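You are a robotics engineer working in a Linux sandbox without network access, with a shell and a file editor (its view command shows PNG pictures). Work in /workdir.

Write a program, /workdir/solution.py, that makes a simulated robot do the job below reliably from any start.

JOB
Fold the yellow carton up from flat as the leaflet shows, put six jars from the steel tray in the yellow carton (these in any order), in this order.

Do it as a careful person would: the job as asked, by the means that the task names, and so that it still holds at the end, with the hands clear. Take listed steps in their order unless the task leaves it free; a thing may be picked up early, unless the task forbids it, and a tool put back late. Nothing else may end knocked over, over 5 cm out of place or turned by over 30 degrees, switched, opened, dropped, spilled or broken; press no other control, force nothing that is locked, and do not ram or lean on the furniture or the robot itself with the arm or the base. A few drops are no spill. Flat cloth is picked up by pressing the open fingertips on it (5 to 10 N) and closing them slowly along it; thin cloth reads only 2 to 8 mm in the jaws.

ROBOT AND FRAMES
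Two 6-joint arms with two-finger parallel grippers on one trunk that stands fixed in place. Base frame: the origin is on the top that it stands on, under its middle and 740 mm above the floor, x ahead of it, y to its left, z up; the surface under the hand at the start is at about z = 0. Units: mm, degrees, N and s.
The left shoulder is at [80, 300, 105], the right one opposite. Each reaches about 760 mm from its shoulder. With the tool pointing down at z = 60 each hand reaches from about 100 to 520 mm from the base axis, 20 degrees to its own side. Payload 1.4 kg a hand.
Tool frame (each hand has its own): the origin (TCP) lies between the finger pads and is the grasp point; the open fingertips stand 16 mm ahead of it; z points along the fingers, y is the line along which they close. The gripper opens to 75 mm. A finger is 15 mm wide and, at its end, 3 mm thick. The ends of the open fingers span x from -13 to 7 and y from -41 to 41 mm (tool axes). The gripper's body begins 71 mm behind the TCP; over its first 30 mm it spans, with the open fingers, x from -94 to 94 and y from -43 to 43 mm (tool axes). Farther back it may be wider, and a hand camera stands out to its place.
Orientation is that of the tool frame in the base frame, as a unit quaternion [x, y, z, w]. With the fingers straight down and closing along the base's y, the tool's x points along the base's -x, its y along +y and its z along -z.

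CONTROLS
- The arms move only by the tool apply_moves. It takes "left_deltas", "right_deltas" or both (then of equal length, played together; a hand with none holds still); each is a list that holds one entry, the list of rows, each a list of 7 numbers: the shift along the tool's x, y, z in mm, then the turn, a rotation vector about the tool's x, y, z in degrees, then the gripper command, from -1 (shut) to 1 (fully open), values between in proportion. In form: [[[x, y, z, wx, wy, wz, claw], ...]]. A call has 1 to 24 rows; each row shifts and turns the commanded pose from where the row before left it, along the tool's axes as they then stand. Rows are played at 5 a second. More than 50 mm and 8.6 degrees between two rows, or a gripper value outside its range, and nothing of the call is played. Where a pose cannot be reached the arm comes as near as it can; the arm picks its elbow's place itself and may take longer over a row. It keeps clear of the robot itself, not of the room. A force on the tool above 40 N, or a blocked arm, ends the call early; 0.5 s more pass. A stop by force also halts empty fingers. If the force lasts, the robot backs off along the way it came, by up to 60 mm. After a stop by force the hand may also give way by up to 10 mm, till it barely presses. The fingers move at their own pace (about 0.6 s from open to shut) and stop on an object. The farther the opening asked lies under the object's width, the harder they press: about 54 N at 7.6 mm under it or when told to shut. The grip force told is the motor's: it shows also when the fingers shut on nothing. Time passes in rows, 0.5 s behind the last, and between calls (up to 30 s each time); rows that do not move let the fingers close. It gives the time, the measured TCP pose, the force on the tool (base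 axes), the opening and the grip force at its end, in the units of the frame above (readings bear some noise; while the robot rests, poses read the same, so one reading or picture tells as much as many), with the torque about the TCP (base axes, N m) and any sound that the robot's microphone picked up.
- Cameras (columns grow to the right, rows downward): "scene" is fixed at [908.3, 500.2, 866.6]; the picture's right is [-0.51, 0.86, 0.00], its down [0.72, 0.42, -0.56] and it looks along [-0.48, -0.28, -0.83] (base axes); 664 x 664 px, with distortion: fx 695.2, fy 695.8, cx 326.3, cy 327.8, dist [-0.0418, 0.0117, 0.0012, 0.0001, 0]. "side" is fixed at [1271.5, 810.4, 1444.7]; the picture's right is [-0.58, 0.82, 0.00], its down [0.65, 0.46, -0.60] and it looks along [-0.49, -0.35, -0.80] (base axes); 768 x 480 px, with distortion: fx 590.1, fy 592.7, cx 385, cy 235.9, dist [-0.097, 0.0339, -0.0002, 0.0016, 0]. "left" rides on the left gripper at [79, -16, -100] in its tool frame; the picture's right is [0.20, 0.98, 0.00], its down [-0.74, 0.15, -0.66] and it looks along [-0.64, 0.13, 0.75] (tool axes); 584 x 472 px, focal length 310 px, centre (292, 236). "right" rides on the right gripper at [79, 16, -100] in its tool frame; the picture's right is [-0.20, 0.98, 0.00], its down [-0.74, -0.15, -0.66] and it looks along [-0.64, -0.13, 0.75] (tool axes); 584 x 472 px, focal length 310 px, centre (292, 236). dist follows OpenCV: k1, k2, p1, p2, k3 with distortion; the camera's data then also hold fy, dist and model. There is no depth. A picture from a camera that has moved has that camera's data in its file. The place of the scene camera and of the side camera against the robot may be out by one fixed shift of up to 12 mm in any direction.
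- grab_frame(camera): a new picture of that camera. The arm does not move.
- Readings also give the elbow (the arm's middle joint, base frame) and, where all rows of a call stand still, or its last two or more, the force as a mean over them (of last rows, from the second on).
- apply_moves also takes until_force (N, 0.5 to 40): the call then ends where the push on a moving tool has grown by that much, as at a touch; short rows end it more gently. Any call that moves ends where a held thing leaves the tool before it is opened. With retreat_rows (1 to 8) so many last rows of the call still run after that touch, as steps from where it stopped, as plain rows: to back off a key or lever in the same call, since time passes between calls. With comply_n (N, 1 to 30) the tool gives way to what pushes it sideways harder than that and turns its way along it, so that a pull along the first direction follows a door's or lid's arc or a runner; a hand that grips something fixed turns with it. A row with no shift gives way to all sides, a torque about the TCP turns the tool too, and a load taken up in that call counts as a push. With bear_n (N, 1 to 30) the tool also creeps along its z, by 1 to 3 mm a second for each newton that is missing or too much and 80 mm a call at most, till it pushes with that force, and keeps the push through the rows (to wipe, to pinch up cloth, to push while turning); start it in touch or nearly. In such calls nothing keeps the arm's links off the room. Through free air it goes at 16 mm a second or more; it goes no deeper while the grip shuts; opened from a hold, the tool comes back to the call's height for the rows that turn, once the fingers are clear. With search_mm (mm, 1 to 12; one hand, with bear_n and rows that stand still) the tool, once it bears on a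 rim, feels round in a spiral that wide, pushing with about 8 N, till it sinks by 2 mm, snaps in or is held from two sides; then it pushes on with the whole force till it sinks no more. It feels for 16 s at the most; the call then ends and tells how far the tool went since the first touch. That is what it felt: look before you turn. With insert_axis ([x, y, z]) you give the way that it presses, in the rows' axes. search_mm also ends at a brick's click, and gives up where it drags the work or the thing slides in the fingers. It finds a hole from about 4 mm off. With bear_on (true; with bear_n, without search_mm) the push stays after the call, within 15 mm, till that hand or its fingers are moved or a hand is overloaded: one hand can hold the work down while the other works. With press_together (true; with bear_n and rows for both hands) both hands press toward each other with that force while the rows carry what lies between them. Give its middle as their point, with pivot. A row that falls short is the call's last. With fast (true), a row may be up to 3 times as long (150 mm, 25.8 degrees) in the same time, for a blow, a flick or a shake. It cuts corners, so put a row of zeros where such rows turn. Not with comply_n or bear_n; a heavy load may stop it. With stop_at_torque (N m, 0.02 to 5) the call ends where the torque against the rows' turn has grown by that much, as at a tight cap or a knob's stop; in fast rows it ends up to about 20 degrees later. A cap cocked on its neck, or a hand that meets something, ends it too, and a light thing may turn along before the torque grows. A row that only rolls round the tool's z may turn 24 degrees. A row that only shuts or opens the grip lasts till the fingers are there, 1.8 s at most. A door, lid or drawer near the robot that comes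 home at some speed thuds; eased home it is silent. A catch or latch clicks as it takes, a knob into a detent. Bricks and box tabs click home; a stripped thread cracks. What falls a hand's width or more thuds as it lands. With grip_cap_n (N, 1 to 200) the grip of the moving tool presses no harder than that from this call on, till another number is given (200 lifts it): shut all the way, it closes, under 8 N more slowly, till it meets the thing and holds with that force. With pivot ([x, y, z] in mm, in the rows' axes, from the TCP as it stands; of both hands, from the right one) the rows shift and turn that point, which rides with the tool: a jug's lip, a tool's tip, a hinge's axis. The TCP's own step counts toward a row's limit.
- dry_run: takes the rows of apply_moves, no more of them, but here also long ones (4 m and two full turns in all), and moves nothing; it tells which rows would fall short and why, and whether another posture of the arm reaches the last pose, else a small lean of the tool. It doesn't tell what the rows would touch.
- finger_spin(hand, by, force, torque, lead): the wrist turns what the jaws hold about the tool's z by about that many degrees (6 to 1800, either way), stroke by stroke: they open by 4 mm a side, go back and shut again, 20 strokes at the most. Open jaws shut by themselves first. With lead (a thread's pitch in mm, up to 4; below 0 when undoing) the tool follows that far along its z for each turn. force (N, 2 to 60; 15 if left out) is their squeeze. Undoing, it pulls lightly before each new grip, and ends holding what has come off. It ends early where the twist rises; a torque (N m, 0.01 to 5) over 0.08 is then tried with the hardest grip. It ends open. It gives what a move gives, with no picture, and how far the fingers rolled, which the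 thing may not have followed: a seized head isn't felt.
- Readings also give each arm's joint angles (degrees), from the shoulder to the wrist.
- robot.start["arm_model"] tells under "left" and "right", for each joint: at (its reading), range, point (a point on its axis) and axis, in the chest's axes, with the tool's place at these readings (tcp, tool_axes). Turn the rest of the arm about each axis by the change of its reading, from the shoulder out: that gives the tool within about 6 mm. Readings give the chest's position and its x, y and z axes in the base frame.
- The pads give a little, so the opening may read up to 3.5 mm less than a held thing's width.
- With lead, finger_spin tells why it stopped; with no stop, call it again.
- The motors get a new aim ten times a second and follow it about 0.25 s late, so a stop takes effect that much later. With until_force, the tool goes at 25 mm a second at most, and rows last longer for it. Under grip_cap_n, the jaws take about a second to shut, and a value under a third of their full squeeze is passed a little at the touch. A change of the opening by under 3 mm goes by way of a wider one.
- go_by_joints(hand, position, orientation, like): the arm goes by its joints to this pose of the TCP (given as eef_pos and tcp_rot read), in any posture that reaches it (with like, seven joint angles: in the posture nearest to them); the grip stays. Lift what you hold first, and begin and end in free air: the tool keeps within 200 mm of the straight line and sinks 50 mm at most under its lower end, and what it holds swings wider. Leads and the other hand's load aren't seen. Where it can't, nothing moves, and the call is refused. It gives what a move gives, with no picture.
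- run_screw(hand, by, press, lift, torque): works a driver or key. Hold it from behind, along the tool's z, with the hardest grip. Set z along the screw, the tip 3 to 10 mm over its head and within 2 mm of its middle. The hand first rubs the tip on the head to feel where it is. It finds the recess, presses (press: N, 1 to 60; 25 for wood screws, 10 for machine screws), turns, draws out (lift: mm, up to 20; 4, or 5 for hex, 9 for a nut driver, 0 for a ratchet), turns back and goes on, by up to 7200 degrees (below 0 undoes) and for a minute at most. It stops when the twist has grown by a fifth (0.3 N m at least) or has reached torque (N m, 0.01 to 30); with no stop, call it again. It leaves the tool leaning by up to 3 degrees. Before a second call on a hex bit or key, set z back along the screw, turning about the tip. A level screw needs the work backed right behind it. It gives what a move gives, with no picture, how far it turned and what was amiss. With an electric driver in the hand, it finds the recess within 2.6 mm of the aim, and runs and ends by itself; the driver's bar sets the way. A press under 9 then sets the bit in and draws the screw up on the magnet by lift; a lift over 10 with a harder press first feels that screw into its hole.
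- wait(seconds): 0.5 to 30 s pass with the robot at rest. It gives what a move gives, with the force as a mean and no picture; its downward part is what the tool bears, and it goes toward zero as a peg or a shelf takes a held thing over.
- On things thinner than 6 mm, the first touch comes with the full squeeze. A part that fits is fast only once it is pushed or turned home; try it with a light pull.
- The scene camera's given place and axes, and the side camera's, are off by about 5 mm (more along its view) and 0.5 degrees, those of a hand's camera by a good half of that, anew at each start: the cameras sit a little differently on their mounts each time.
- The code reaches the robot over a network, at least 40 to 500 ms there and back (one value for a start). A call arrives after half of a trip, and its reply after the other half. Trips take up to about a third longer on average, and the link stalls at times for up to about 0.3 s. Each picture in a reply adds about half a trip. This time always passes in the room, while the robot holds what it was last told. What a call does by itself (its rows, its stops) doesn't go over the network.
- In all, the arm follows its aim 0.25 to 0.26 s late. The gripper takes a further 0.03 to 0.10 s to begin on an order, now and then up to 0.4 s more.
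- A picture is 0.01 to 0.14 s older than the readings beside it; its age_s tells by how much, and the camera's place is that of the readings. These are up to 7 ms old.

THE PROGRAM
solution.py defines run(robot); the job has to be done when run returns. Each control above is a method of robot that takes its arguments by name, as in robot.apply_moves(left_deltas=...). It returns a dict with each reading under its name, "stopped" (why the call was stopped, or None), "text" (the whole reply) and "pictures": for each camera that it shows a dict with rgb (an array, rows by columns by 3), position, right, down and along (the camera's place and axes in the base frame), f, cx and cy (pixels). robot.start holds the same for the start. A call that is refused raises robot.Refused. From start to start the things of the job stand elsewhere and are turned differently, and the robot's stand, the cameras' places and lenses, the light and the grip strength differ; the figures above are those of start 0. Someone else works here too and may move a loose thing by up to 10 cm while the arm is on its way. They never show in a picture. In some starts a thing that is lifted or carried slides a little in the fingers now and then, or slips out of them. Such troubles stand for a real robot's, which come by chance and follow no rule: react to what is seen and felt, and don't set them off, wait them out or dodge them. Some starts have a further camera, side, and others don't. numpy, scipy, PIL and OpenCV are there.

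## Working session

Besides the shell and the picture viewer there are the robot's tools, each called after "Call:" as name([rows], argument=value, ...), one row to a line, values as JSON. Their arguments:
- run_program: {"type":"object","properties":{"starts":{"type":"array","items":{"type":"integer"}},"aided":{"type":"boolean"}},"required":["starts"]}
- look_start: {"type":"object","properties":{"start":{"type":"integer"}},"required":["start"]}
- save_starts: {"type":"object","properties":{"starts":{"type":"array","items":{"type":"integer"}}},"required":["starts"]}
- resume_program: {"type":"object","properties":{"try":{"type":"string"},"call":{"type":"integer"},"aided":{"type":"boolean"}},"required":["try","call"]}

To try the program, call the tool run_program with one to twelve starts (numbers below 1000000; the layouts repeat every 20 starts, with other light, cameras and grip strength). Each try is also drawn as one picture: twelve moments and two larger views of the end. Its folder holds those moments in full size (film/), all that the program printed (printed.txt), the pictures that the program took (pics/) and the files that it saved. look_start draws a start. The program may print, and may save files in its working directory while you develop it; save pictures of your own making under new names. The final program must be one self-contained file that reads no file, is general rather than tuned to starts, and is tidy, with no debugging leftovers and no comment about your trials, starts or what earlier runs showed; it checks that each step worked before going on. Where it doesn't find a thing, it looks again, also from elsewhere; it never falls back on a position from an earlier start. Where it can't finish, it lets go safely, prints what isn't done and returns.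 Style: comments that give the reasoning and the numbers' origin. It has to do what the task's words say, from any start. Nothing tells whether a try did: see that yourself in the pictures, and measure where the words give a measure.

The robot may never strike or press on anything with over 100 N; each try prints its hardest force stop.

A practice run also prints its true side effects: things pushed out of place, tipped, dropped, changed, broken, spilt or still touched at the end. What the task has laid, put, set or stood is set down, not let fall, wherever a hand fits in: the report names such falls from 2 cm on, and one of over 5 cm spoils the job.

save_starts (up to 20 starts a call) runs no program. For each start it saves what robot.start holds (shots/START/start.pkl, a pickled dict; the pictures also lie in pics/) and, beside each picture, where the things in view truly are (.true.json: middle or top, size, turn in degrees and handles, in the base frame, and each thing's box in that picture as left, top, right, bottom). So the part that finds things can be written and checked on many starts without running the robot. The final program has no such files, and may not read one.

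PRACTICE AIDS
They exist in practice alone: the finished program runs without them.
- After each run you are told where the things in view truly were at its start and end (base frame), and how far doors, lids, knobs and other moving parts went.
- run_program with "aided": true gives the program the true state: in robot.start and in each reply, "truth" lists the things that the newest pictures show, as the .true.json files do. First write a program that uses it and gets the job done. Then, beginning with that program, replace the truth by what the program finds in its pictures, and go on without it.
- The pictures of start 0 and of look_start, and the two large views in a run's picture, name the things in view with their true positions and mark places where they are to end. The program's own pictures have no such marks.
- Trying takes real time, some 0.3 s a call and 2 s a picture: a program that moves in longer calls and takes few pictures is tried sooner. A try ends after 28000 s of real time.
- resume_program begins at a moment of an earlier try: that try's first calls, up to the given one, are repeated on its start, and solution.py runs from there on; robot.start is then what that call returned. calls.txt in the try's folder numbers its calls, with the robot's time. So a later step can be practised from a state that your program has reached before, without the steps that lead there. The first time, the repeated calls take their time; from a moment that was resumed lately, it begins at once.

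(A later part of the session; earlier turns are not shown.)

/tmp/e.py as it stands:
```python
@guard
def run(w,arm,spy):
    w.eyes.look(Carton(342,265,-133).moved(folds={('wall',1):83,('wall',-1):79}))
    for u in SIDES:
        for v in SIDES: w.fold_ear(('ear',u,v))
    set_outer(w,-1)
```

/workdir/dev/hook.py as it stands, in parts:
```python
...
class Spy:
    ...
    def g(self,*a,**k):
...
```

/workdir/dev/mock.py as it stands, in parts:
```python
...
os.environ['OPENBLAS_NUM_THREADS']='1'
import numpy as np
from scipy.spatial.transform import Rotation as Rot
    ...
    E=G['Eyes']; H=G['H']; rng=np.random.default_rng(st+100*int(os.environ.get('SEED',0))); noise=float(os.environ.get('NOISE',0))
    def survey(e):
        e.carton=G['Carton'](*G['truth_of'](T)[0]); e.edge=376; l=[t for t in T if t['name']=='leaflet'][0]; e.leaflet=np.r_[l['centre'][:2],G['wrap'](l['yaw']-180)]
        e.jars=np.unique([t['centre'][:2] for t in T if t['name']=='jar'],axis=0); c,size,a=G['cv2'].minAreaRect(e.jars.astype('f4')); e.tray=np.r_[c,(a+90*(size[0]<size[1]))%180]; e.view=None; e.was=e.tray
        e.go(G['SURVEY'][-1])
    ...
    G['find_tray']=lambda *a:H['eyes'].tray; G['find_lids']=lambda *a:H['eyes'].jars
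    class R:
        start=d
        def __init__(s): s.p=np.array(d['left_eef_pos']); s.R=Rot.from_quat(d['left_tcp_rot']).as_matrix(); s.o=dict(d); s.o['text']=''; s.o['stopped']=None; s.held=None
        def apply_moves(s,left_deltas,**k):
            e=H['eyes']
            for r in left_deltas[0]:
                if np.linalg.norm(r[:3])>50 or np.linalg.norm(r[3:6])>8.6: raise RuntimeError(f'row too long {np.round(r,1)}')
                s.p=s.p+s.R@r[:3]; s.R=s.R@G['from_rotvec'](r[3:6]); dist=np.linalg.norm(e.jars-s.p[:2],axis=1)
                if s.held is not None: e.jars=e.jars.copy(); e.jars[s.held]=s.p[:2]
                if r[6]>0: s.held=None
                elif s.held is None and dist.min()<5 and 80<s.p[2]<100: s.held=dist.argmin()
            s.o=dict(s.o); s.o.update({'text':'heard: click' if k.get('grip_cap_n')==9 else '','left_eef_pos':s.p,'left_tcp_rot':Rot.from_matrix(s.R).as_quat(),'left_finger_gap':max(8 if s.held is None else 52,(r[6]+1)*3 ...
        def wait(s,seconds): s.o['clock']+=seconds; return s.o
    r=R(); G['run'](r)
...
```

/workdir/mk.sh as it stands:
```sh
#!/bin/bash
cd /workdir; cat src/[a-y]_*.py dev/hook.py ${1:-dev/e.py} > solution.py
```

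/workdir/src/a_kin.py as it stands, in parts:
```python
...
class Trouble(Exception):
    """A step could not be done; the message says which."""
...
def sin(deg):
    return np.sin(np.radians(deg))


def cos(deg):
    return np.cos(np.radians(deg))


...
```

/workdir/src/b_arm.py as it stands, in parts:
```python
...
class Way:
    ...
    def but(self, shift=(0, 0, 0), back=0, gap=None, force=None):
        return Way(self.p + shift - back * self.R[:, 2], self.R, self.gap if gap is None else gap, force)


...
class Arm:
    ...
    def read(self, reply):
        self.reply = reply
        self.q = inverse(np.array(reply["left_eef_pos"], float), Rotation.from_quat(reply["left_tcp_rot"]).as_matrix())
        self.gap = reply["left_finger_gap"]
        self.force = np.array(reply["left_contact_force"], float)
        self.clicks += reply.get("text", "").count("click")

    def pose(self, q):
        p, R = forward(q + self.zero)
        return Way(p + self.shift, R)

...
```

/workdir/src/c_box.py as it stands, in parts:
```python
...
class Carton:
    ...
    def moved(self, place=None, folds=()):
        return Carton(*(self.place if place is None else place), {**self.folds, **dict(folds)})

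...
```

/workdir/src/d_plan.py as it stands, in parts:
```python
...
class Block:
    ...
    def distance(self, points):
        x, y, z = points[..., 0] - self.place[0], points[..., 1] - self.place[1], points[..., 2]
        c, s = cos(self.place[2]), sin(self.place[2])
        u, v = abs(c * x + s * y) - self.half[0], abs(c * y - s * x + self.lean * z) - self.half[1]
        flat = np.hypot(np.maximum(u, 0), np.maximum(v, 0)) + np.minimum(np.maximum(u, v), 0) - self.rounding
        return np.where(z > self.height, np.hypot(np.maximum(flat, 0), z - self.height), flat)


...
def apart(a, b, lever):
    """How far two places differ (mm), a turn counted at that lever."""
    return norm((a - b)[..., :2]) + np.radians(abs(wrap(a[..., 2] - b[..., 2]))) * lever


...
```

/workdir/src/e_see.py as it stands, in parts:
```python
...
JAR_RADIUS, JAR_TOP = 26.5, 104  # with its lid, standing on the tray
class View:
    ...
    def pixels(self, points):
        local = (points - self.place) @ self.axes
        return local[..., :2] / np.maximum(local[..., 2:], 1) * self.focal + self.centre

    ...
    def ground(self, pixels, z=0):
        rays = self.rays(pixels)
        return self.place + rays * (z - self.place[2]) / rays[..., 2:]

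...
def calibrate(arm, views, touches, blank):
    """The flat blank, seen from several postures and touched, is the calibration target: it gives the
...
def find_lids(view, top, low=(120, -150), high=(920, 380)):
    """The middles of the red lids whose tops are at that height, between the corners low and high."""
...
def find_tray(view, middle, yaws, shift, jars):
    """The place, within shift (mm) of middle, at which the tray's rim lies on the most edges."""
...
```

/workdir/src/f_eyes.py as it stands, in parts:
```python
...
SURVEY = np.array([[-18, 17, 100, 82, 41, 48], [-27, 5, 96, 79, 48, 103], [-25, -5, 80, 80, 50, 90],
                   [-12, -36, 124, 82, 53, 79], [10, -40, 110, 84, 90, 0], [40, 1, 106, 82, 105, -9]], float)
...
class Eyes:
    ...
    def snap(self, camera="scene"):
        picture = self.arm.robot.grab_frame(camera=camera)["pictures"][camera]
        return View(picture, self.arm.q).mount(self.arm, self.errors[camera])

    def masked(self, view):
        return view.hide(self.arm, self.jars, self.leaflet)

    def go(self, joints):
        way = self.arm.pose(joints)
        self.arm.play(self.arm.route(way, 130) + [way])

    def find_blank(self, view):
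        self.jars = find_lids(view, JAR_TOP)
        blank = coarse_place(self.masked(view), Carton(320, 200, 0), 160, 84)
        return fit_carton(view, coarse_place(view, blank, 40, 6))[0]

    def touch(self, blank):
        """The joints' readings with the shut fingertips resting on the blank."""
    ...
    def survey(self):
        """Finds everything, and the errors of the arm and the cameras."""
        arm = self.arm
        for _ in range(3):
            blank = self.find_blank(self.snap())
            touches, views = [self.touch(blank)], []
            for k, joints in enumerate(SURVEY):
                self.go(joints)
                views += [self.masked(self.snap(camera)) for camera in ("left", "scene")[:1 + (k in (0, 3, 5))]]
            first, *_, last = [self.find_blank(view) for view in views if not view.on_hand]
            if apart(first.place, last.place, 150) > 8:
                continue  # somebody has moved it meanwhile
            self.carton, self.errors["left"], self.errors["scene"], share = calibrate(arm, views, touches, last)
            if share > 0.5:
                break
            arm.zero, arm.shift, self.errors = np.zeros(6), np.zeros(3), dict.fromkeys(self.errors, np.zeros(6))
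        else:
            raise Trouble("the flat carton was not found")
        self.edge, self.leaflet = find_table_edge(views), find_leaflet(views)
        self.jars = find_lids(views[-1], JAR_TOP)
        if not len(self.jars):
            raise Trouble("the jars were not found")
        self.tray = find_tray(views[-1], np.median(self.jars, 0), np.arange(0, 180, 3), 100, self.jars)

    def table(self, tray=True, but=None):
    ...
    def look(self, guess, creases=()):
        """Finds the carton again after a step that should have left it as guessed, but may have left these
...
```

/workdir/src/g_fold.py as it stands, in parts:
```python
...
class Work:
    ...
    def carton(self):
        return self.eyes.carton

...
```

Call:
run_program(starts=[0,3,8,11,12,17], aided=true)

```text
start 0: the program ran to its end; ended at 22 s after 18 calls; force stops 0; side effects: none; picture: runs/025_start0/film.png
truly, at the start (base frame, mm): yellow carton middle [294.0, 211.0, 2.0], turned -158.0 degrees; jar middle [773.0, 209.0, 54.0], turned -154.0 degrees; jar middle [687.0, 199.0, 54.0], turned -170.0 degrees; jar middle [763.0, 296.0, 54.0], turned -162.0 degrees; jar middle [677.0, 286.0, 54.0], turned -179.0 degrees; jar middle [697.0, 112.0, 54.0], turned -165.0 degrees; jar middle [783.0, 122.0, 54.0], turned 173.0 degrees; yellow carton left outer wall middle [440.0, 270.0, 2.0], turned to 0.0 degrees (shut 90.0, open 0.0); yellow carton left wall top middle [467.0, 281.0, 2.0], turned to 0.0 degrees (shut 90.0, open 0.0); yellow carton left front ear middle [407.0, 382.0, 2.0], turned to 0.0 degrees (shut 90.0, open 0.0); yellow carton left inner wall middle [495.0, 292.0, 2.0], turned to 0.0 degrees (shut 90.0, open 0.0); yellow carton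 front wall middle [249.0, 320.0, 2.0], turned to 0.0 degrees (shut 90.0, open 0.0); yellow carton left back ear middle [495.0, 166.0, 2.0], turned to 0.0 degrees (shut 90.0, open 0.0); leaflet middle [344.0, -99.0, 133.0], turned -178.0 degrees; yellow carton back wall middle [338.0, 101.0, 2.0], turned to 0.0 degrees (shut 90.0, open 0.0); yellow carton right outer wall middle [148.0, 151.0, 2.0], turned to 0.0 degrees (shut 90.0, open 0.0)
truly, at the end (base frame, mm): yellow carton middle [294.0, 211.0, 2.0], turned -158.0 degrees; jar middle [773.0, 209.0, 54.0], turned -154.0 degrees; yellow carton inside top [295.0, 207.0, 3.0], turned -158.0 degrees; jar middle [687.0, 199.0, 54.0], turned -170.0 degrees; jar middle [763.0, 296.0, 54.0], turned -162.0 degrees; jar middle [677.0, 286.0, 54.0], turned -179.0 degrees; jar middle [697.0, 112.0, 54.0], turned -165.0 degrees; jar middle [783.0, 122.0, 54.0], turned 173.0 degrees; yellow carton right outer wall middle [148.0, 151.0, 2.0], turned to 0.0 degrees (shut 90.0, open 0.0); yellow carton front wall middle [249.0, 320.0, 2.0], turned to 0.0 degrees (shut 90.0, open 0.0); yellow carton right wall top middle [120.0, 140.0, 2.0], turned to -0.0 degrees (shut 90.0, open 0.0); yellow carton back wall middle [338.0, 101.0, 2.0], turned to 0.0 degrees (shut 90.0, open 0.0); yellow carton right front ear middle [93.0, 255.0, 2.0], turned to 0.0 degrees (shut 90.0, open 0.0); yellow carton right inner wall middle [93.0, 129.0, 2.0], turned to -0.0 degrees (shut 90.0, open 0.0); leaflet middle [344.0, -99.0, 133.0], turned -178.0 degrees; yellow carton right back ear middle [181.0, 39.0, 2.0], turned to 0.0 degrees (shut 90.0, open 0.0)
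truly, parts that move: yellow carton left outer wall turns from 90 (shut) to 0 (open) degrees: 0 at the start, 0 to 0 on the way, 0 at the end; yellow carton left wall top turns from 90 (shut) to 0 (open) degrees: 0 at the start, 0 to 0 on the way, -0 at the end; yellow carton left front ear turns from 90 (shut) to 0 (open) degrees: 0 at the start, 0 to 0 on the way, 0 at the end; yellow carton left inner wall turns from 90 (shut) to 0 (open) degrees: 0 at the start, 0 to 0 on the way, -0 at the end; yellow carton front wall turns from 90 (shut) to 0 (open) degrees: 0 at the start, 0 to 0 on the way, 0 at the end; yellow carton left back ear turns from 90 (shut) to 0 (open) degrees: 0 at the start, 0 to 0 on the way, 0 at the end; yellow carton back wall turns from 90 (shut) to 0 (open) degrees: 0 at the start, 0 to 0 on the way, 0 at the end; yellow carton right outer wall turns from 90 (shut) to 0 (open) degrees: 0 at the start, 0 to 0 on the way, 0 at the end

start 3: the program ran to its end; ended at 25 s after 18 calls; force stops 0; side effects: none; picture: runs/025_start3/film.png
truly, at the start (base frame, mm): yellow carton middle [315.0, 213.0, 2.0], turned -161.0 degrees; jar middle [757.0, 192.0, 54.0], turned 8.0 degrees; yellow carton inside top [316.0, 210.0, 3.0], turned -161.0 degrees; jar middle [664.0, 272.0, 54.0], turned -9.0 degrees; jar middle [750.0, 279.0, 54.0], turned 13.0 degrees; jar middle [765.0, 104.0, 54.0], turned -1.0 degrees; jar middle [672.0, 184.0, 54.0], turned 24.0 degrees; jar middle [680.0, 96.0, 54.0], turned 16.0 degrees; yellow carton left outer wall middle [464.0, 264.0, 2.0], turned to 0.0 degrees (shut 90.0, open 0.0); yellow carton left front ear middle [438.0, 378.0, 2.0], turned to 0.0 degrees (shut 90.0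, open 0.0); yellow carton left wall top middle [493.0, 273.0, 2.0], turned to 0.0 degrees (shut 90.0, open 0.0); yellow carton left inner wall middle [520.0, 282.0, 2.0], turned to 0.0 degrees (shut 90.0, open 0.0); yellow carton front wall middle [277.0, 325.0, 2.0], turned to 0.0 degrees (shut 90.0, open 0.0); leaflet middle [394.0, -113.0, 133.0], turned 173.0 degrees; yellow carton left back ear middle [512.0, 157.0, 2.0], turned to 0.0 degrees (shut 90.0, open 0.0); yellow carton back wall middle [353.0, 101.0, 2.0], turned to 0.0 degrees (shut 90.0, open 0.0)
truly, at the end (base frame, mm): yellow carton middle [315.0, 213.0, 2.0], turned -161.0 degrees; jar middle [757.0, 192.0, 54.0], turned 8.0 degrees; yellow carton inside top [316.0, 210.0, 3.0], turned -161.0 degrees; jar middle [664.0, 272.0, 54.0], turned -9.0 degrees; jar middle [750.0, 279.0, 54.0], turned 13.0 degrees; jar middle [765.0, 104.0, 54.0], turned -1.0 degrees; jar middle [672.0, 184.0, 54.0], turned 24.0 degrees; jar middle [680.0, 96.0, 54.0], turned 16.0 degrees; yellow carton right outer wall middle [166.0, 163.0, 2.0], turned to 0.0 degrees (shut 90.0, open 0.0); yellow carton front wall middle [277.0, 325.0, 2.0], turned to 0.0 degrees (shut 90.0, open 0.0); yellow carton right wall top middle [137.0, 153.0, 2.0], turned to -0.0 degrees (shut 90.0, open 0.0); yellow carton right front ear middle [118.0, 270.0, 2.0], turned to 0.0 degrees (shut 90.0, open 0.0); leaflet middle [394.0, -113.0, 133.0], turned 173.0 degrees; yellow carton right inner wall middle [110.0, 144.0, 2.0], turned to -0.0 degrees (shut 90.0, open 0.0); yellow carton back wall middle [353.0, 101.0, 2.0], turned to 0.0 degrees (shut 90.0, open 0.0); yellow carton right back ear middle [192.0, 49.0, 2.0], turned to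 0.0 degrees (shut 90.0, open 0.0)
truly, parts that move: yellow carton left outer wall turns from 90 (shut) to 0 (open) degrees: 0 at the start, 0 to 0 on the way, 0 at the end; yellow carton left front ear turns from 90 (shut) to 0 (open) degrees: 0 at the start, 0 to 0 on the way, 0 at the end; yellow carton left wall top turns from 90 (shut) to 0 (open) degrees: 0 at the start, 0 to 0 on the way, -0 at the end; yellow carton left inner wall turns from 90 (shut) to 0 (open) degrees: 0 at the start, 0 to 0 on the way, -0 at the end; yellow carton front wall turns from 90 (shut) to 0 (open) degrees: 0 at the start, 0 to 0 on the way, 0 at the end; yellow carton left back ear turns from 90 (shut) to 0 (open) degrees: 0 at the start, 0 to 0 on the way, 0 at the end; yellow carton back wall turns from 90 (shut) to 0 (open) degrees: 0 at the start, 0 to 0 on the way, 0 at the end; yellow carton right outer wall turns from 90 (shut) to 0 (open) degrees: 0 at the start, 0 to 0 on the way, 0 at the end

start 8: the program ran to its end; ended at 72 s after 54 calls; force stops 0; side effects: none; picture: runs/025_start8/film.png
truly, at the start (base frame, mm): yellow carton middle [293.0, 197.0, 2.0], turned 179.0 degrees; jar middle [710.0, 294.0, 54.0], turned 161.0 degrees; yellow carton inside top [293.0, 193.0, 3.0], turned 179.0 degrees; jar middle [794.0, 275.0, 54.0], turned 178.0 degrees; jar middle [755.0, 104.0, 54.0], turned 153.0 degrees; jar middle [691.0, 208.0, 54.0], turned 170.0 degrees; jar middle [775.0, 189.0, 54.0], turned -174.0 degrees; jar middle [671.0, 123.0, 54.0], turned 175.0 degrees; yellow carton left front ear middle [464.0, 311.0, 2.0], turned to 0.0 degrees (shut 90.0, open 0.0); yellow carton front wall middle [295.0, 315.0, 2.0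], turned to 0.0 degrees (shut 90.0, open 0.0); yellow carton left outer wall middle [450.0, 194.0, 2.0], turned to 0.0 degrees (shut 90.0, open 0.0); yellow carton left wall top middle [480.0, 194.0, 2.0], turned to 0.0 degrees (shut 90.0, open 0.0); leaflet middle [362.0, -116.0, 133.0], turned -178.0 degrees; yellow carton left inner wall middle [510.0, 193.0, 2.0], turned to 0.0 degrees (shut 90.0, open 0.0); yellow carton left back ear middle [460.0, 77.0, 2.0], turned to 0.0 degrees (shut 90.0, open 0.0); yellow carton back wall middle [291.0, 79.0, 2.0], turned to 0.0 degrees (shut 90.0, open 0.0)
truly, at the end (base frame, mm): yellow carton middle [293.0, 197.0, 2.0], turned 179.0 degrees; jar middle [710.0, 294.0, 54.0], turned 161.0 degrees; yellow carton inside top [293.0, 193.0, 3.0], turned 179.0 degrees; jar middle [794.0, 275.0, 54.0], turned 178.0 degrees; jar middle [755.0, 104.0, 54.0], turned 153.0 degrees; jar middle [691.0, 208.0, 54.0], turned 170.0 degrees; jar middle [775.0, 189.0, 54.0], turned -174.0 degrees; jar middle [671.0, 123.0, 54.0], turned 175.0 degrees; yellow carton right outer wall middle [135.0, 200.0, 2.0], turned to 0.0 degrees (shut 90.0, open 0.0); yellow carton front wall middle [295.0, 315.0, 2.0], turned to 0.0 degrees (shut 90.0, open 0.0); yellow carton right wall top middle [106.0, 200.0, 2.0], turned to -0.0 degrees (shut 90.0, open 0.0); yellow carton back wall middle [291.0, 79.0, 2.0], turned to 0.0 degrees (shut 90.0, open 0.0); leaflet middle [362.0, -116.0, 133.0], turned -178.0 degrees; yellow carton right front ear middle [126.0, 317.0, 2.0], turned to 0.0 degrees (shut 90.0, open 0.0); yellow carton right inner wall middle [76.0, 201.0, 2.0], turned to -0.0 degrees (shut 90.0, open 0.0); yellow carton right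 back ear middle [122.0, 83.0, 2.0], turned to 0.0 degrees (shut 90.0, open 0.0)
truly, parts that move: yellow carton left front ear turns from 90 (shut) to 0 (open) degrees: 0 at the start, 0 to 0 on the way, 0 at the end; yellow carton front wall turns from 90 (shut) to 0 (open) degrees: 0 at the start, 0 to 0 on the way, 0 at the end; yellow carton left outer wall turns from 90 (shut) to 0 (open) degrees: 0 at the start, 0 to 0 on the way, 0 at the end; yellow carton left wall top turns from 90 (shut) to 0 (open) degrees: 0 at the start, 0 to 0 on the way, -0 at the end; yellow carton left inner wall turns from 90 (shut) to 0 (open) degrees: 0 at the start, 0 to 0 on the way, -0 at the end; yellow carton left back ear turns from 90 (shut) to 0 (open) degrees: 0 at the start, 0 to 0 on the way, 0 at the end; yellow carton back wall turns from 90 (shut) to 0 (open) degrees: 0 at the start, 0 to 0 on the way, 0 at the end; yellow carton right outer wall turns from 90 (shut) to 0 (open) degrees: 0 at the start, 0 to 0 on the way, 0 at the end

start 11: the program ran to its end; ended at 29 s after 18 calls; force stops 0; side effects: none; picture: runs/025_start11/film.png
truly, at the start (base frame, mm): yellow carton middle [290.0, 155.0, 2.0], turned -172.0 degrees; jar middle [609.0, 82.0, 54.0], turned -99.0 degrees; yellow carton inside top [290.0, 151.0, 3.0], turned -172.0 degrees; jar middle [697.0, 77.0, 54.0], turned -90.0 degrees; jar middle [789.0, 158.0, 54.0], turned -107.0 degrees; jar middle [784.0, 72.0, 54.0], turned -85.0 degrees; jar middle [613.0, 168.0, 54.0], turned -82.0 degrees; jar middle [701.0, 163.0, 54.0], turned -74.0 degrees; yellow carton left front ear middle [440.0, 295.0, 2.0], turned to 0.0 degrees (shut 90.0, open 0.0); yellow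 carton left outer wall middle [445.0, 178.0, 2.0], turned to 0.0 degrees (shut 90.0, open 0.0); yellow carton front wall middle [273.0, 272.0, 2.0], turned to 0.0 degrees (shut 90.0, open 0.0); yellow carton left wall top middle [475.0, 182.0, 2.0], turned to 0.0 degrees (shut 90.0, open 0.0); yellow carton left inner wall middle [504.0, 186.0, 2.0], turned to 0.0 degrees (shut 90.0, open 0.0); leaflet middle [360.0, -102.0, 133.0], turned 180.0 degrees; yellow carton left back ear middle [474.0, 64.0, 2.0], turned to 0.0 degrees (shut 90.0, open 0.0); yellow carton back wall middle [307.0, 38.0, 2.0], turned to 0.0 degrees (shut 90.0, open 0.0)
truly, at the end (base frame, mm): yellow carton middle [290.0, 155.0, 2.0], turned -172.0 degrees; jar middle [609.0, 82.0, 54.0], turned -99.0 degrees; yellow carton inside top [290.0, 151.0, 3.0], turned -172.0 degrees; jar middle [697.0, 77.0, 54.0], turned -90.0 degrees; jar middle [789.0, 158.0, 54.0], turned -107.0 degrees; jar middle [784.0, 72.0, 54.0], turned -85.0 degrees; jar middle [613.0, 168.0, 54.0], turned -82.0 degrees; jar middle [701.0, 163.0, 54.0], turned -74.0 degrees; yellow carton front wall middle [273.0, 272.0, 2.0], turned to 0.0 degrees (shut 90.0, open 0.0); yellow carton right outer wall middle [134.0, 133.0, 2.0], turned to 0.0 degrees (shut 90.0, open 0.0); yellow carton right front ear middle [106.0, 246.0, 2.0], turned to 0.0 degrees (shut 90.0, open 0.0); yellow carton right wall top middle [104.0, 128.0, 2.0], turned to -0.0 degrees (shut 90.0, open 0.0); leaflet middle [360.0, -102.0, 133.0], turned 180.0 degrees; yellow carton back wall middle [307.0, 38.0, 2.0], turned to 0.0 degrees (shut 90.0, open 0.0); yellow carton right inner wall middle [75.0, 124.0, 2.0], turned to -0.0 degrees (shut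 90.0, open 0.0); yellow carton left outer wall middle [445.0, 178.0, 2.0], turned to 0.0 degrees (shut 90.0, open 0.0)
truly, parts that move: yellow carton left front ear turns from 90 (shut) to 0 (open) degrees: 0 at the start, 0 to 0 on the way, 0 at the end; yellow carton left outer wall turns from 90 (shut) to 0 (open) degrees: 0 at the start, 0 to 0 on the way, 0 at the end; yellow carton front wall turns from 90 (shut) to 0 (open) degrees: 0 at the start, 0 to 0 on the way, 0 at the end; yellow carton left wall top turns from 90 (shut) to 0 (open) degrees: 0 at the start, 0 to 0 on the way, -0 at the end; yellow carton left inner wall turns from 90 (shut) to 0 (open) degrees: 0 at the start, 0 to 0 on the way, -0 at the end; yellow carton left back ear turns from 90 (shut) to 0 (open) degrees: 0 at the start, 0 to 0 on the way, 0 at the end; yellow carton back wall turns from 90 (shut) to 0 (open) degrees: 0 at the start, 0 to 0 on the way, 0 at the end; yellow carton right outer wall turns from 90 (shut) to 0 (open) degrees: 0 at the start, 0 to 0 on the way, 0 at the end

start 12: the program ran to its end; ended at 24 s after 18 calls; force stops 0; side effects: none; picture: runs/025_start12/film.png
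truly, at the start (base frame, mm): yellow carton middle [310.0, 212.0, 2.0], turned 174.0 degrees; jar middle [713.0, 252.0, 54.0], turned -170.0 degrees; yellow carton inside top [309.0, 208.0, 3.0], turned 174.0 degrees; jar middle [625.0, 77.0, 54.0], turned -173.0 degrees; jar middle [627.0, 253.0, 54.0], turned 173.0 degrees; jar middle [626.0, 165.0, 54.0], turned -178.0 degrees; jar middle [712.0, 164.0, 54.0], turned -162.0 degrees; jar middle [711.0, 76.0, 54.0], turned 165.0 degrees; yellow carton front wall middle [321.0, 330.0, 2.0], turned to 0.0 degrees (shut 90.0, open 0.0); yellow carton left front ear middle [489.0, 312.0, 2.0], turned to 0.0 degrees (shut 90.0, open 0.0); yellow carton left outer wall middle [466.0, 197.0, 2.0], turned to 0.0 degrees (shut 90.0, open 0.0); yellow carton left wall top middle [496.0, 194.0, 2.0], turned to 0.0 degrees (shut 90.0, open 0.0); yellow carton left inner wall middle [525.0, 191.0, 2.0], turned to 0.0 degrees (shut 90.0, open 0.0); leaflet middle [315.0, -97.0, 133.0], turned -174.0 degrees; yellow carton back wall middle [298.0, 95.0, 2.0], turned to 0.0 degrees (shut 90.0, open 0.0); yellow carton left back ear middle [466.0, 80.0, 2.0], turned to 0.0 degrees (shut 90.0, open 0.0)
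truly, at the end (base frame, mm): yellow carton middle [310.0, 212.0, 2.0], turned 174.0 degrees; jar middle [713.0, 252.0, 54.0], turned -170.0 degrees; yellow carton inside top [309.0, 208.0, 3.0], turned 174.0 degrees; jar middle [625.0, 77.0, 54.0], turned -173.0 degrees; jar middle [627.0, 253.0, 54.0], turned 173.0 degrees; jar middle [626.0, 165.0, 54.0], turned -178.0 degrees; jar middle [712.0, 164.0, 54.0], turned -162.0 degrees; jar middle [711.0, 76.0, 54.0], turned 165.0 degrees; yellow carton right outer wall middle [153.0, 228.0, 2.0], turned to 0.0 degrees (shut 90.0, open 0.0); yellow carton right wall top middle [123.0, 231.0, 2.0], turned to -0.0 degrees (shut 90.0, open 0.0); yellow carton back wall middle [298.0, 95.0, 2.0], turned to 0.0 degrees (shut 90.0, open 0.0); yellow carton right back ear middle [130.0, 113.0, 2.0], turned to 0.0 degrees (shut 90.0, open 0.0); yellow carton right inner wall middle [94.0, 234.0, 2.0], turned to -0.0 degrees (shut 90.0, open 0.0); yellow carton front wall middle [321.0, 330.0, 2.0], turned to 0.0 degrees (shut 90.0, open 0.0); yellow carton right front ear middle [153.0, 345.0, 2.0], turned to 0.0 degrees (shut 90.0, open 0.0); leaflet middle [315.0, -97.0, 133.0], turned -174.0 degrees
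truly, parts that move: yellow carton front wall turns from 90 (shut) to 0 (open) degrees: 0 at the start, 0 to 0 on the way, 0 at the end; yellow carton left front ear turns from 90 (shut) to 0 (open) degrees: 0 at the start, 0 to 0 on the way, 0 at the end; yellow carton left outer wall turns from 90 (shut) to 0 (open) degrees: 0 at the start, 0 to 0 on the way, 0 at the end; yellow carton left wall top turns from 90 (shut) to 0 (open) degrees: 0 at the start, 0 to 0 on the way, -0 at the end; yellow carton left inner wall turns from 90 (shut) to 0 (open) degrees: 0 at the start, 0 to 0 on the way, -0 at the end; yellow carton back wall turns from 90 (shut) to 0 (open) degrees: 0 at the start, 0 to 0 on the way, 0 at the end; yellow carton left back ear turns from 90 (shut) to 0 (open) degrees: 0 at the start, 0 to 0 on the way, 0 at the end; yellow carton right outer wall turns from 90 (shut) to 0 (open) degrees: 0 at the start, 0 to 0 on the way, 0 at the end

start 17: the program ran to its end; ended at 21 s after 18 calls; force stops 0; side effects: none; picture: runs/025_start17/film.png
truly, at the start (base frame, mm): yellow carton middle [314.0, 231.0, 2.0], turned 169.0 degrees; jar middle [679.0, 297.0, 54.0], turned -13.0 degrees; yellow carton inside top [313.0, 227.0, 3.0], turned 169.0 degrees; jar middle [683.0, 121.0, 54.0], turned 12.0 degrees; jar middle [767.0, 210.0, 54.0], turned 4.0 degrees; jar middle [681.0, 209.0, 54.0], turned 20.0 degrees; jar middle [765.0, 298.0, 54.0], turned 9.0 degrees; jar middle [769.0, 122.0, 54.0], turned -5.0 degrees; yellow carton front wall middle [336.0, 347.0, 2.0], turned to 0.0 degrees (shut 90.0, open 0.0); yellow carton left front ear middle [502.0, 314.0, 2.0], turned to 0.0 degrees (shut 90.0, open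 0.0); yellow carton left outer wall middle [469.0, 201.0, 2.0], turned to 0.0 degrees (shut 90.0, open 0.0); yellow carton left wall top middle [498.0, 196.0, 2.0], turned to 0.0 degrees (shut 90.0, open 0.0); yellow carton left inner wall middle [527.0, 190.0, 2.0], turned to 0.0 degrees (shut 90.0, open 0.0); leaflet middle [437.0, -106.0, 133.0], turned -164.0 degrees; yellow carton back wall middle [292.0, 115.0, 2.0], turned to 0.0 degrees (shut 90.0, open 0.0); yellow carton left back ear middle [458.0, 84.0, 2.0], turned to 0.0 degrees (shut 90.0, open 0.0)
truly, at the end (base frame, mm): yellow carton middle [314.0, 231.0, 2.0], turned 169.0 degrees; jar middle [679.0, 297.0, 54.0], turned -13.0 degrees; yellow carton inside top [313.0, 227.0, 3.0], turned 169.0 degrees; jar middle [683.0, 121.0, 54.0], turned 12.0 degrees; jar middle [767.0, 210.0, 54.0], turned 4.0 degrees; jar middle [681.0, 209.0, 54.0], turned 20.0 degrees; jar middle [765.0, 298.0, 54.0], turned 9.0 degrees; jar middle [769.0, 122.0, 54.0], turned -5.0 degrees; yellow carton right outer wall middle [159.0, 260.0, 2.0], turned to 0.0 degrees (shut 90.0, open 0.0); yellow carton back wall middle [292.0, 115.0, 2.0], turned to 0.0 degrees (shut 90.0, open 0.0); yellow carton right wall top middle [130.0, 266.0, 2.0], turned to -0.0 degrees (shut 90.0, open 0.0); yellow carton right back ear middle [126.0, 147.0, 2.0], turned to 0.0 degrees (shut 90.0, open 0.0); yellow carton right inner wall middle [101.0, 271.0, 2.0], turned to -0.0 degrees (shut 90.0, open 0.0); leaflet middle [437.0, -106.0, 133.0], turned -164.0 degrees; yellow carton front wall middle [336.0, 347.0, 2.0], turned to 0.0 degrees (shut 90.0, open 0.0); yellow carton right front ear middle [170.0, 377.0, 2.0], turned to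 0.0 degrees (shut 90.0, open 0.0)
truly, parts that move: yellow carton front wall turns from 90 (shut) to 0 (open) degrees: 0 at the start, 0 to 0 on the way, 0 at the end; yellow carton left front ear turns from 90 (shut) to 0 (open) degrees: 0 at the start, 0 to 0 on the way, 0 at the end; yellow carton left outer wall turns from 90 (shut) to 0 (open) degrees: 0 at the start, 0 to 0 on the way, 0 at the end; yellow carton left wall top turns from 90 (shut) to 0 (open) degrees: 0 at the start, 0 to 0 on the way, -0 at the end; yellow carton left inner wall turns from 90 (shut) to 0 (open) degrees: 0 at the start, 0 to 0 on the way, -0 at the end; yellow carton back wall turns from 90 (shut) to 0 (open) degrees: 0 at the start, 0 to 0 on the way, 0 at the end; yellow carton left back ear turns from 90 (shut) to 0 (open) degrees: 0 at the start, 0 to 0 on the way, 0 at the end; yellow carton right outer wall turns from 90 (shut) to 0 (open) degrees: 0 at the start, 0 to 0 on the way, 0 at the end
```

```bash
cd /workdir; for s in 0 8 11; do grep -v '^[0-9]' runs/025_start$s/log.txt | cut -c1-300; done; head -8 runs/025_start0/log.txt
```

```text
  TROUBLE survey the jars were not found
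FAIL [('survey', 1011)] Trouble('the jars were not found')
real 77 cpu 8
  TROUBLE survey the flat carton was not found
FAIL [('survey', 1007)] Trouble('the flat carton was not found')
real 216 cpu 16
  TROUBLE survey the jars were not found
FAIL [('survey', 1011)] Trouble('the jars were not found')
real 91 cpu 8
2 3s touch [302,218,18] e[2,-2,9] f[0,0,8] g0.0 | [294,211,22] 
3 4s touch [303,216,52] e[-1,-1,-2] f[-4,3,-3] g0.0 | [294,211,22] 
4 7s go [354,241,159] e[-2,0,0] f[-1,-3,-2] g0.0 | [294,211,22] 
7 10s go [396,310,209] e[-1,-1,-2] f[-1,-1,-2] g0.0 | [294,211,22] 
9 12s go [384,295,331] e[1,0,-2] f[0,1,0] g0.0 | [294,211,22] 
11 14s go [217,195,208] e[1,-1,1] f[0,0,3] g0.0 | [294,211,22] 
14 19s go [185,277,210] e[1,-1,-2] f[1,0,0] g0.0 | [294,211,22] 
16 22s go [240,210,134] e[-3,-1,2] f[3,-3,1] g0.0 | [294,211,22] 
```

```bash
cd /workdir; python3 - <<'E'
s=open('src/f_eyes.py').read()
s=s.replace("        way = self.arm.pose(joints)\n","        way = self.arm.pose(joints).but(gap=75)\n")
s=s.replace('''            blank = self.find_blank(self.snap())
            touches, views = [self.touch(blank)], []
            for k, joints in enumerate(SURVEY):
                self.go(joints)
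                views += [self.masked(self.snap(camera)) for camera in ("left", "scene")[:1 + (k in (0, 3, 5))]]
            first, *_, last = [self.find_blank(view) for view in views if not view.on_hand]
            if apart(first.place, last.place, 150) > 8:
                continue  # somebody has moved it meanwhile
            self.carton, self.errors["left"], self.errors["scene"], share = calibrate(arm, views, touches, last)
''','''            blanks, views = [self.find_blank(self.snap())], []
            touches = [self.touch(blanks[0])]
            for k, joints in enumerate(SURVEY):
                self.go(joints)
                views.append(self.masked(self.snap("left")))
                if k in (3, 5):
                    views.append(self.snap())
                    blanks.append(self.find_blank(views[-1]))
            if any(apart(blank.place, blanks[1].place, 150) > 10 for blank in blanks):
                continue  # somebody has moved it meanwhile
            self.carton, self.errors["left"], self.errors["scene"], share = calibrate(arm, views, touches, blanks[1])
''')
s=s.replace('''        self.jars = find_lids(views[-1], JAR_TOP)
        if not len(self.jars):
            raise Trouble("the jars were not found")
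        self.tray = find_tray(views[-1], np.median(self.jars, 0), np.arange(0, 180, 3), 100, self.jars)
''','''        self.look(self.carton)
        if not len(self.jars):
            raise Trouble("the jars were not found")
        self.tray = find_tray(self.view, np.median(self.jars, 0), np.arange(0, 180, 3), 100, self.jars)
''')
open('src/f_eyes.py','w').write(s)
s=open('dev/mock.py').read()
old=s[s.index("    def survey(e):"):s.index("    class R:")]
new='''    class W: pass
    w=W(); w.carton=G['Carton'](*G['truth_of'](T)[0]); l=[t for t in T if t['name']=='leaflet'][0]; w.leaflet=np.r_[l['centre'][:2],G['wrap'](l['yaw']-180)]
    w.jars=np.unique([t['centre'][:2] for t in T if t['name']=='jar'],axis=0); c,size,a=cv2.minAreaRect(w.jars.astype('f4')); w.tray=np.r_[c,(a+90*(size[0]<size[1]))%180]
    placed=G['placed']; m0=E.match; sh0=G['Work'].shove; ps0=G['plan_shove']
    def plan_shove(place,spots,gy,*a):
        o=ps0(place,spots,gy,*a); w.next=o[3] if gy<100 else None; return o
    def shove(s,*a):
        sh0(s,*a)
        if w.next is not None:
            on=G['Block'](w.tray,G['TRAY']).distance(np.c_[w.jars,[0]*6])<0; new=w.next+noise*rng.normal(size=3)*[1,1,.6]
            w.jars[on]=placed(np.c_[w.jars[on]-w.tray[:2],[0]*on.sum()]@G['rot']([0,0,1],w.tray[2]),new[None])[0,:,:2]; w.tray=new
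    G['Work'].shove=shove; G['plan_shove']=plan_shove
    def match(e,guess,creases=()):
        if guess is not getattr(w,'guess',0) and guess is not e.carton:
            w.carton=w.carton.moved(None if np.allclose(guess.place,e.carton.place) else guess.place+noise*rng.normal(size=3)*[1,1,.6],{k:guess.folds[k] for k in creases})
        w.guess=guess
        return m0(e,guess,creases)
    E.match=match
    def render(cam,r):
        p=dict(d['pictures'][cam])
        if cam=='scene': p['dist']=[0]*5
        else:
            R0=Rot.from_quat(d['left_tcp_rot']).as_matrix(); M=r.R@R0.T; p['position']=r.p+M@(np.array(p['position'])-d['left_eef_pos'])
            for k in('right','down','along'): p[k]=M@p[k]
        v=G['View'](p,None); h,wd=p['rgb'].shape[:2]; px=np.stack(np.meshgrid(np.arange(wd),np.arange(h)),-1); g=v.ground(px)
        im=np.where((g[...,1]<376)[...,None],np.uint8([110,120,120]),np.uint8([120,40,50])).astype('u1').copy()
        def poly(P,col,line=0):
            P=np.vstack([np.linspace(a,b,12) for a,b in zip(P,np.roll(P,-1,0))]); P=P[(P-v.place)@v.axes[:,2]>30]
            if len(P)>2:
                o=[np.round(v.pixels(P)*16).astype('i4')]; cv2.polylines(im,o,True,col,2,8,4) if line else cv2.fillPoly(im,o,col,8,4)
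        poly(placed([[-210,96,0],[210,96,0],[210,-57,265],[-210,-57,265]],w.leaflet[None])[0],(220,220,200)); poly(placed(G['TRAY_CORNERS']+[0,0,3],w.tray[None])[0],(50,50,50),1)
        for c,n in zip(*G['faces'](w.carton)): poly(c,tuple(map(int,np.array([220,170,30])*(0.6+0.3*abs(n[2])))))
        for j in w.jars:
            for z in (90,94,98,101,104): poly(np.array([[j[0]+26.5*np.cos(a),j[1]+26.5*np.sin(a),z] for a in np.arange(0,6.28,.3)]),(180,40,35))
        p['rgb']=im; return p
'''
s=s.replace(old,new).replace("import numpy as np","import numpy as np,cv2").replace("e=H['eyes']\n","e=w\n")
s=s.replace("        def wait(s","        def grab_frame(s,camera): return dict(s.o,pictures={camera:render(camera,s)})\n        def wait(s")
s=s.replace("'left_eef_pos':s.p,","'left_eef_pos':s.p+[0,0,max(0,19-s.p[2]) if s.o['clock']<8 else 0],")
open('dev/mock.py','w').write(s)
E
./mk.sh; export NOISE=4; (python3 dev/mock.py 0 &  python3 dev/mock.py 11; wait);  grep -v '^[0-9]' /tmp/mock/0/log.txt | cut -c1-200 | head -70
```

```text
0 383s cpu73 wPwCeeCeelClCkCkT 20 25 30 35 40 50R ok
11 418s cpu88 wPPwCeeCeelClCkCkCT 15 15 25 25 45 45RR ok
  18 see [293,212,22]  sh0.96 j6 moved[0,0,0] 0.4s 
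SURVEY [293.4 211.5  22. ] off None zero [ 0.  -0.1  0.3 -0.2  0.  -0.1] [-0.  -0.   1.1] {'left': array([ 0.4,  0.3, -0.6, -0. , -0.1, -0.1]), 'scene': array([-0.4,  3.8,  4.1,  0.2,  0.1, -0.1])} ed
>> raise_wall w+ @18 cpu7
>> push  @18 cpu7
  shove [98,51,0] [177,61,0]
  20 see [293,212,22]  sh0.96 j6 moved[0,0,0] 0.4s 
  23 see [348,248,32]  sh0.96 j6 moved[0,0,1] 0.4s 
  style 69 cost [219.]
  25 see [348,248,32]  sh0.94 j6 moved[0,0,0] 0.4s 
  31 see [348,248,32] w+82 sh0.96 j6 moved[0,0,0] 0.6s 
>> raise_wall w- @31 cpu12
>> carry  @31 cpu13
  33 see [348,248,32]  sh0.96 j6 moved[0,0,0] 0.5s 
  38 see [350,288,-134]  sh0.99 j6 moved[0,-2,1] 0.5s 
  style 21 cost [146.]
  41 see [350,288,-134]  sh0.97 j6 moved[0,0,0] 0.5s 
  47 see [350,288,-134] w+81 w-82 sh0.96 j6 moved[0,0,0] 0.7s 
>> fold_ear e++ @47 cpu19
  style 1 cost [0.]
  49 see [350,288,-134]  sh0.95 j6 moved[0,0,0] 0.5s 
  55 see [350,288,-134] w+80 w-82 e++81 sh0.97 j6 moved[0,0,0] 0.6s 
>> fold_ear e-+ @55 cpu20
>> carry  @55 cpu20
  57 see [350,288,-134]  sh0.96 j6 moved[0,0,0] 0.6s 
  61 see [315,284,-99]  sh1.00 j6 moved[5,4,-2] 0.6s 
  style 4 cost [26.]
  63 see [315,285,-99]  sh0.99 j6 moved[0,0,0] 0.6s 
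  69 see [315,284,-99] w+81 w-83 e++81 e-+81 sh0.99 j6 moved[0,0,0] 0.7s 
>> fold_ear e-- @69 cpu27
  style 4 cost [0.]
  71 see [315,284,-99]  sh1.00 j6 moved[0,0,0] 0.5s 
  77 see [315,284,-99] w+81 w-82 e++81 e-+83 e--83 sh1.00 j6 moved[0,0,0] 0.7s 
>> fold_ear e+- @77 cpu28
  style 1 cost [0.]
  79 see [315,284,-99]  sh1.00 j6 moved[0,0,0] 0.5s 
  85 see [315,284,-99] w+81 w-83 e++81 e+-82 e-+83 e--83 sh1.00 j6 moved[0,0,0] 0.7s 
>> lift_end o- @85 cpu30
>> carry  @85 cpu30
  87 see [315,284,-99]  sh1.00 j6 moved[0,0,0] 0.6s 
  91 see [305,278,-52]  sh0.96 j6 moved[-5,-2,0] 0.6s 
  style 10 cost [13.]
  93 see [305,278,-52]  sh0.96 j6 moved[0,0,0] 0.7s 
  99 see [305,278,-52] w+82 w-82 e++84 e+-83 e-+83 e--83 o-51 sh0.96 j6 moved[0,0,0] 0.7s 
>> lift_end o+ @99 cpu35
>> carry  @99 cpu35
  101 see [305,278,-52]  sh0.96 j6 moved[0,0,0] 0.6s 
  106 see [330,239,110]  sh0.97 j6 moved[-10,-1,-3] 0.6s 
  style 9 cost [40.]
  108 see [330,239,110]  sh0.96 j6 moved[0,0,0] 0.6s 
  114 see [330,240,109] w+82 w-81 e++83 e+-83 e-+84 e--83 o+52 o-52 sh1.00 j6 moved[0,0,0] 0.7s 
>> lock_end i+ @114 cpu42
>> carry  @114 cpu42
  116 see [330,239,109]  sh1.00 j6 moved[0,0,0] 0.6s 
  120 see [327,218,89]  sh1.00 j6 moved[-3,-2,-1] 0.6s 
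  style 9 cost [60.]
  122 see [327,218,89]  sh0.97 j6 moved[0,0,0] 0.6s 
  131 see [326,218,89] w+82 w-81 e++82 e+-82 e-+85 e--83 o+90 t+80 i+100 o-52 sh1.00 j6 moved[0,0,0] 0.7s 
>> lock_end i- @131 cpu50
  style 0 cost [180.]
  133 see [327,218,89]  sh0.99 j6 moved[0,0,0] 0.7s 
  142 see [327,218,89] w+82 w-82 e++82 e+-82 e-+84 e--84 o+90 t+80 i+100 o-91 t-78 i-100 sh0.98 j6 moved[0,0,0] 0.8s 
FOLDED
  143 see [327,218,89]  sh0.98 j6 moved[0,0,0] 0.7s 
  tray [729,206,96] packed 0
>> draw_tray  @143 cpu54
  shove [641,196,4] [513,183,4]
  148 see [327,218,89]  sh0.99 j6 moved[0,0,0] 0.7s 
  tray [603,198,96] packed 0
>> move_jar [551,280] @148 cpu59
  plan tilt 20 slot [286,296,87] top 160 0.1s
```

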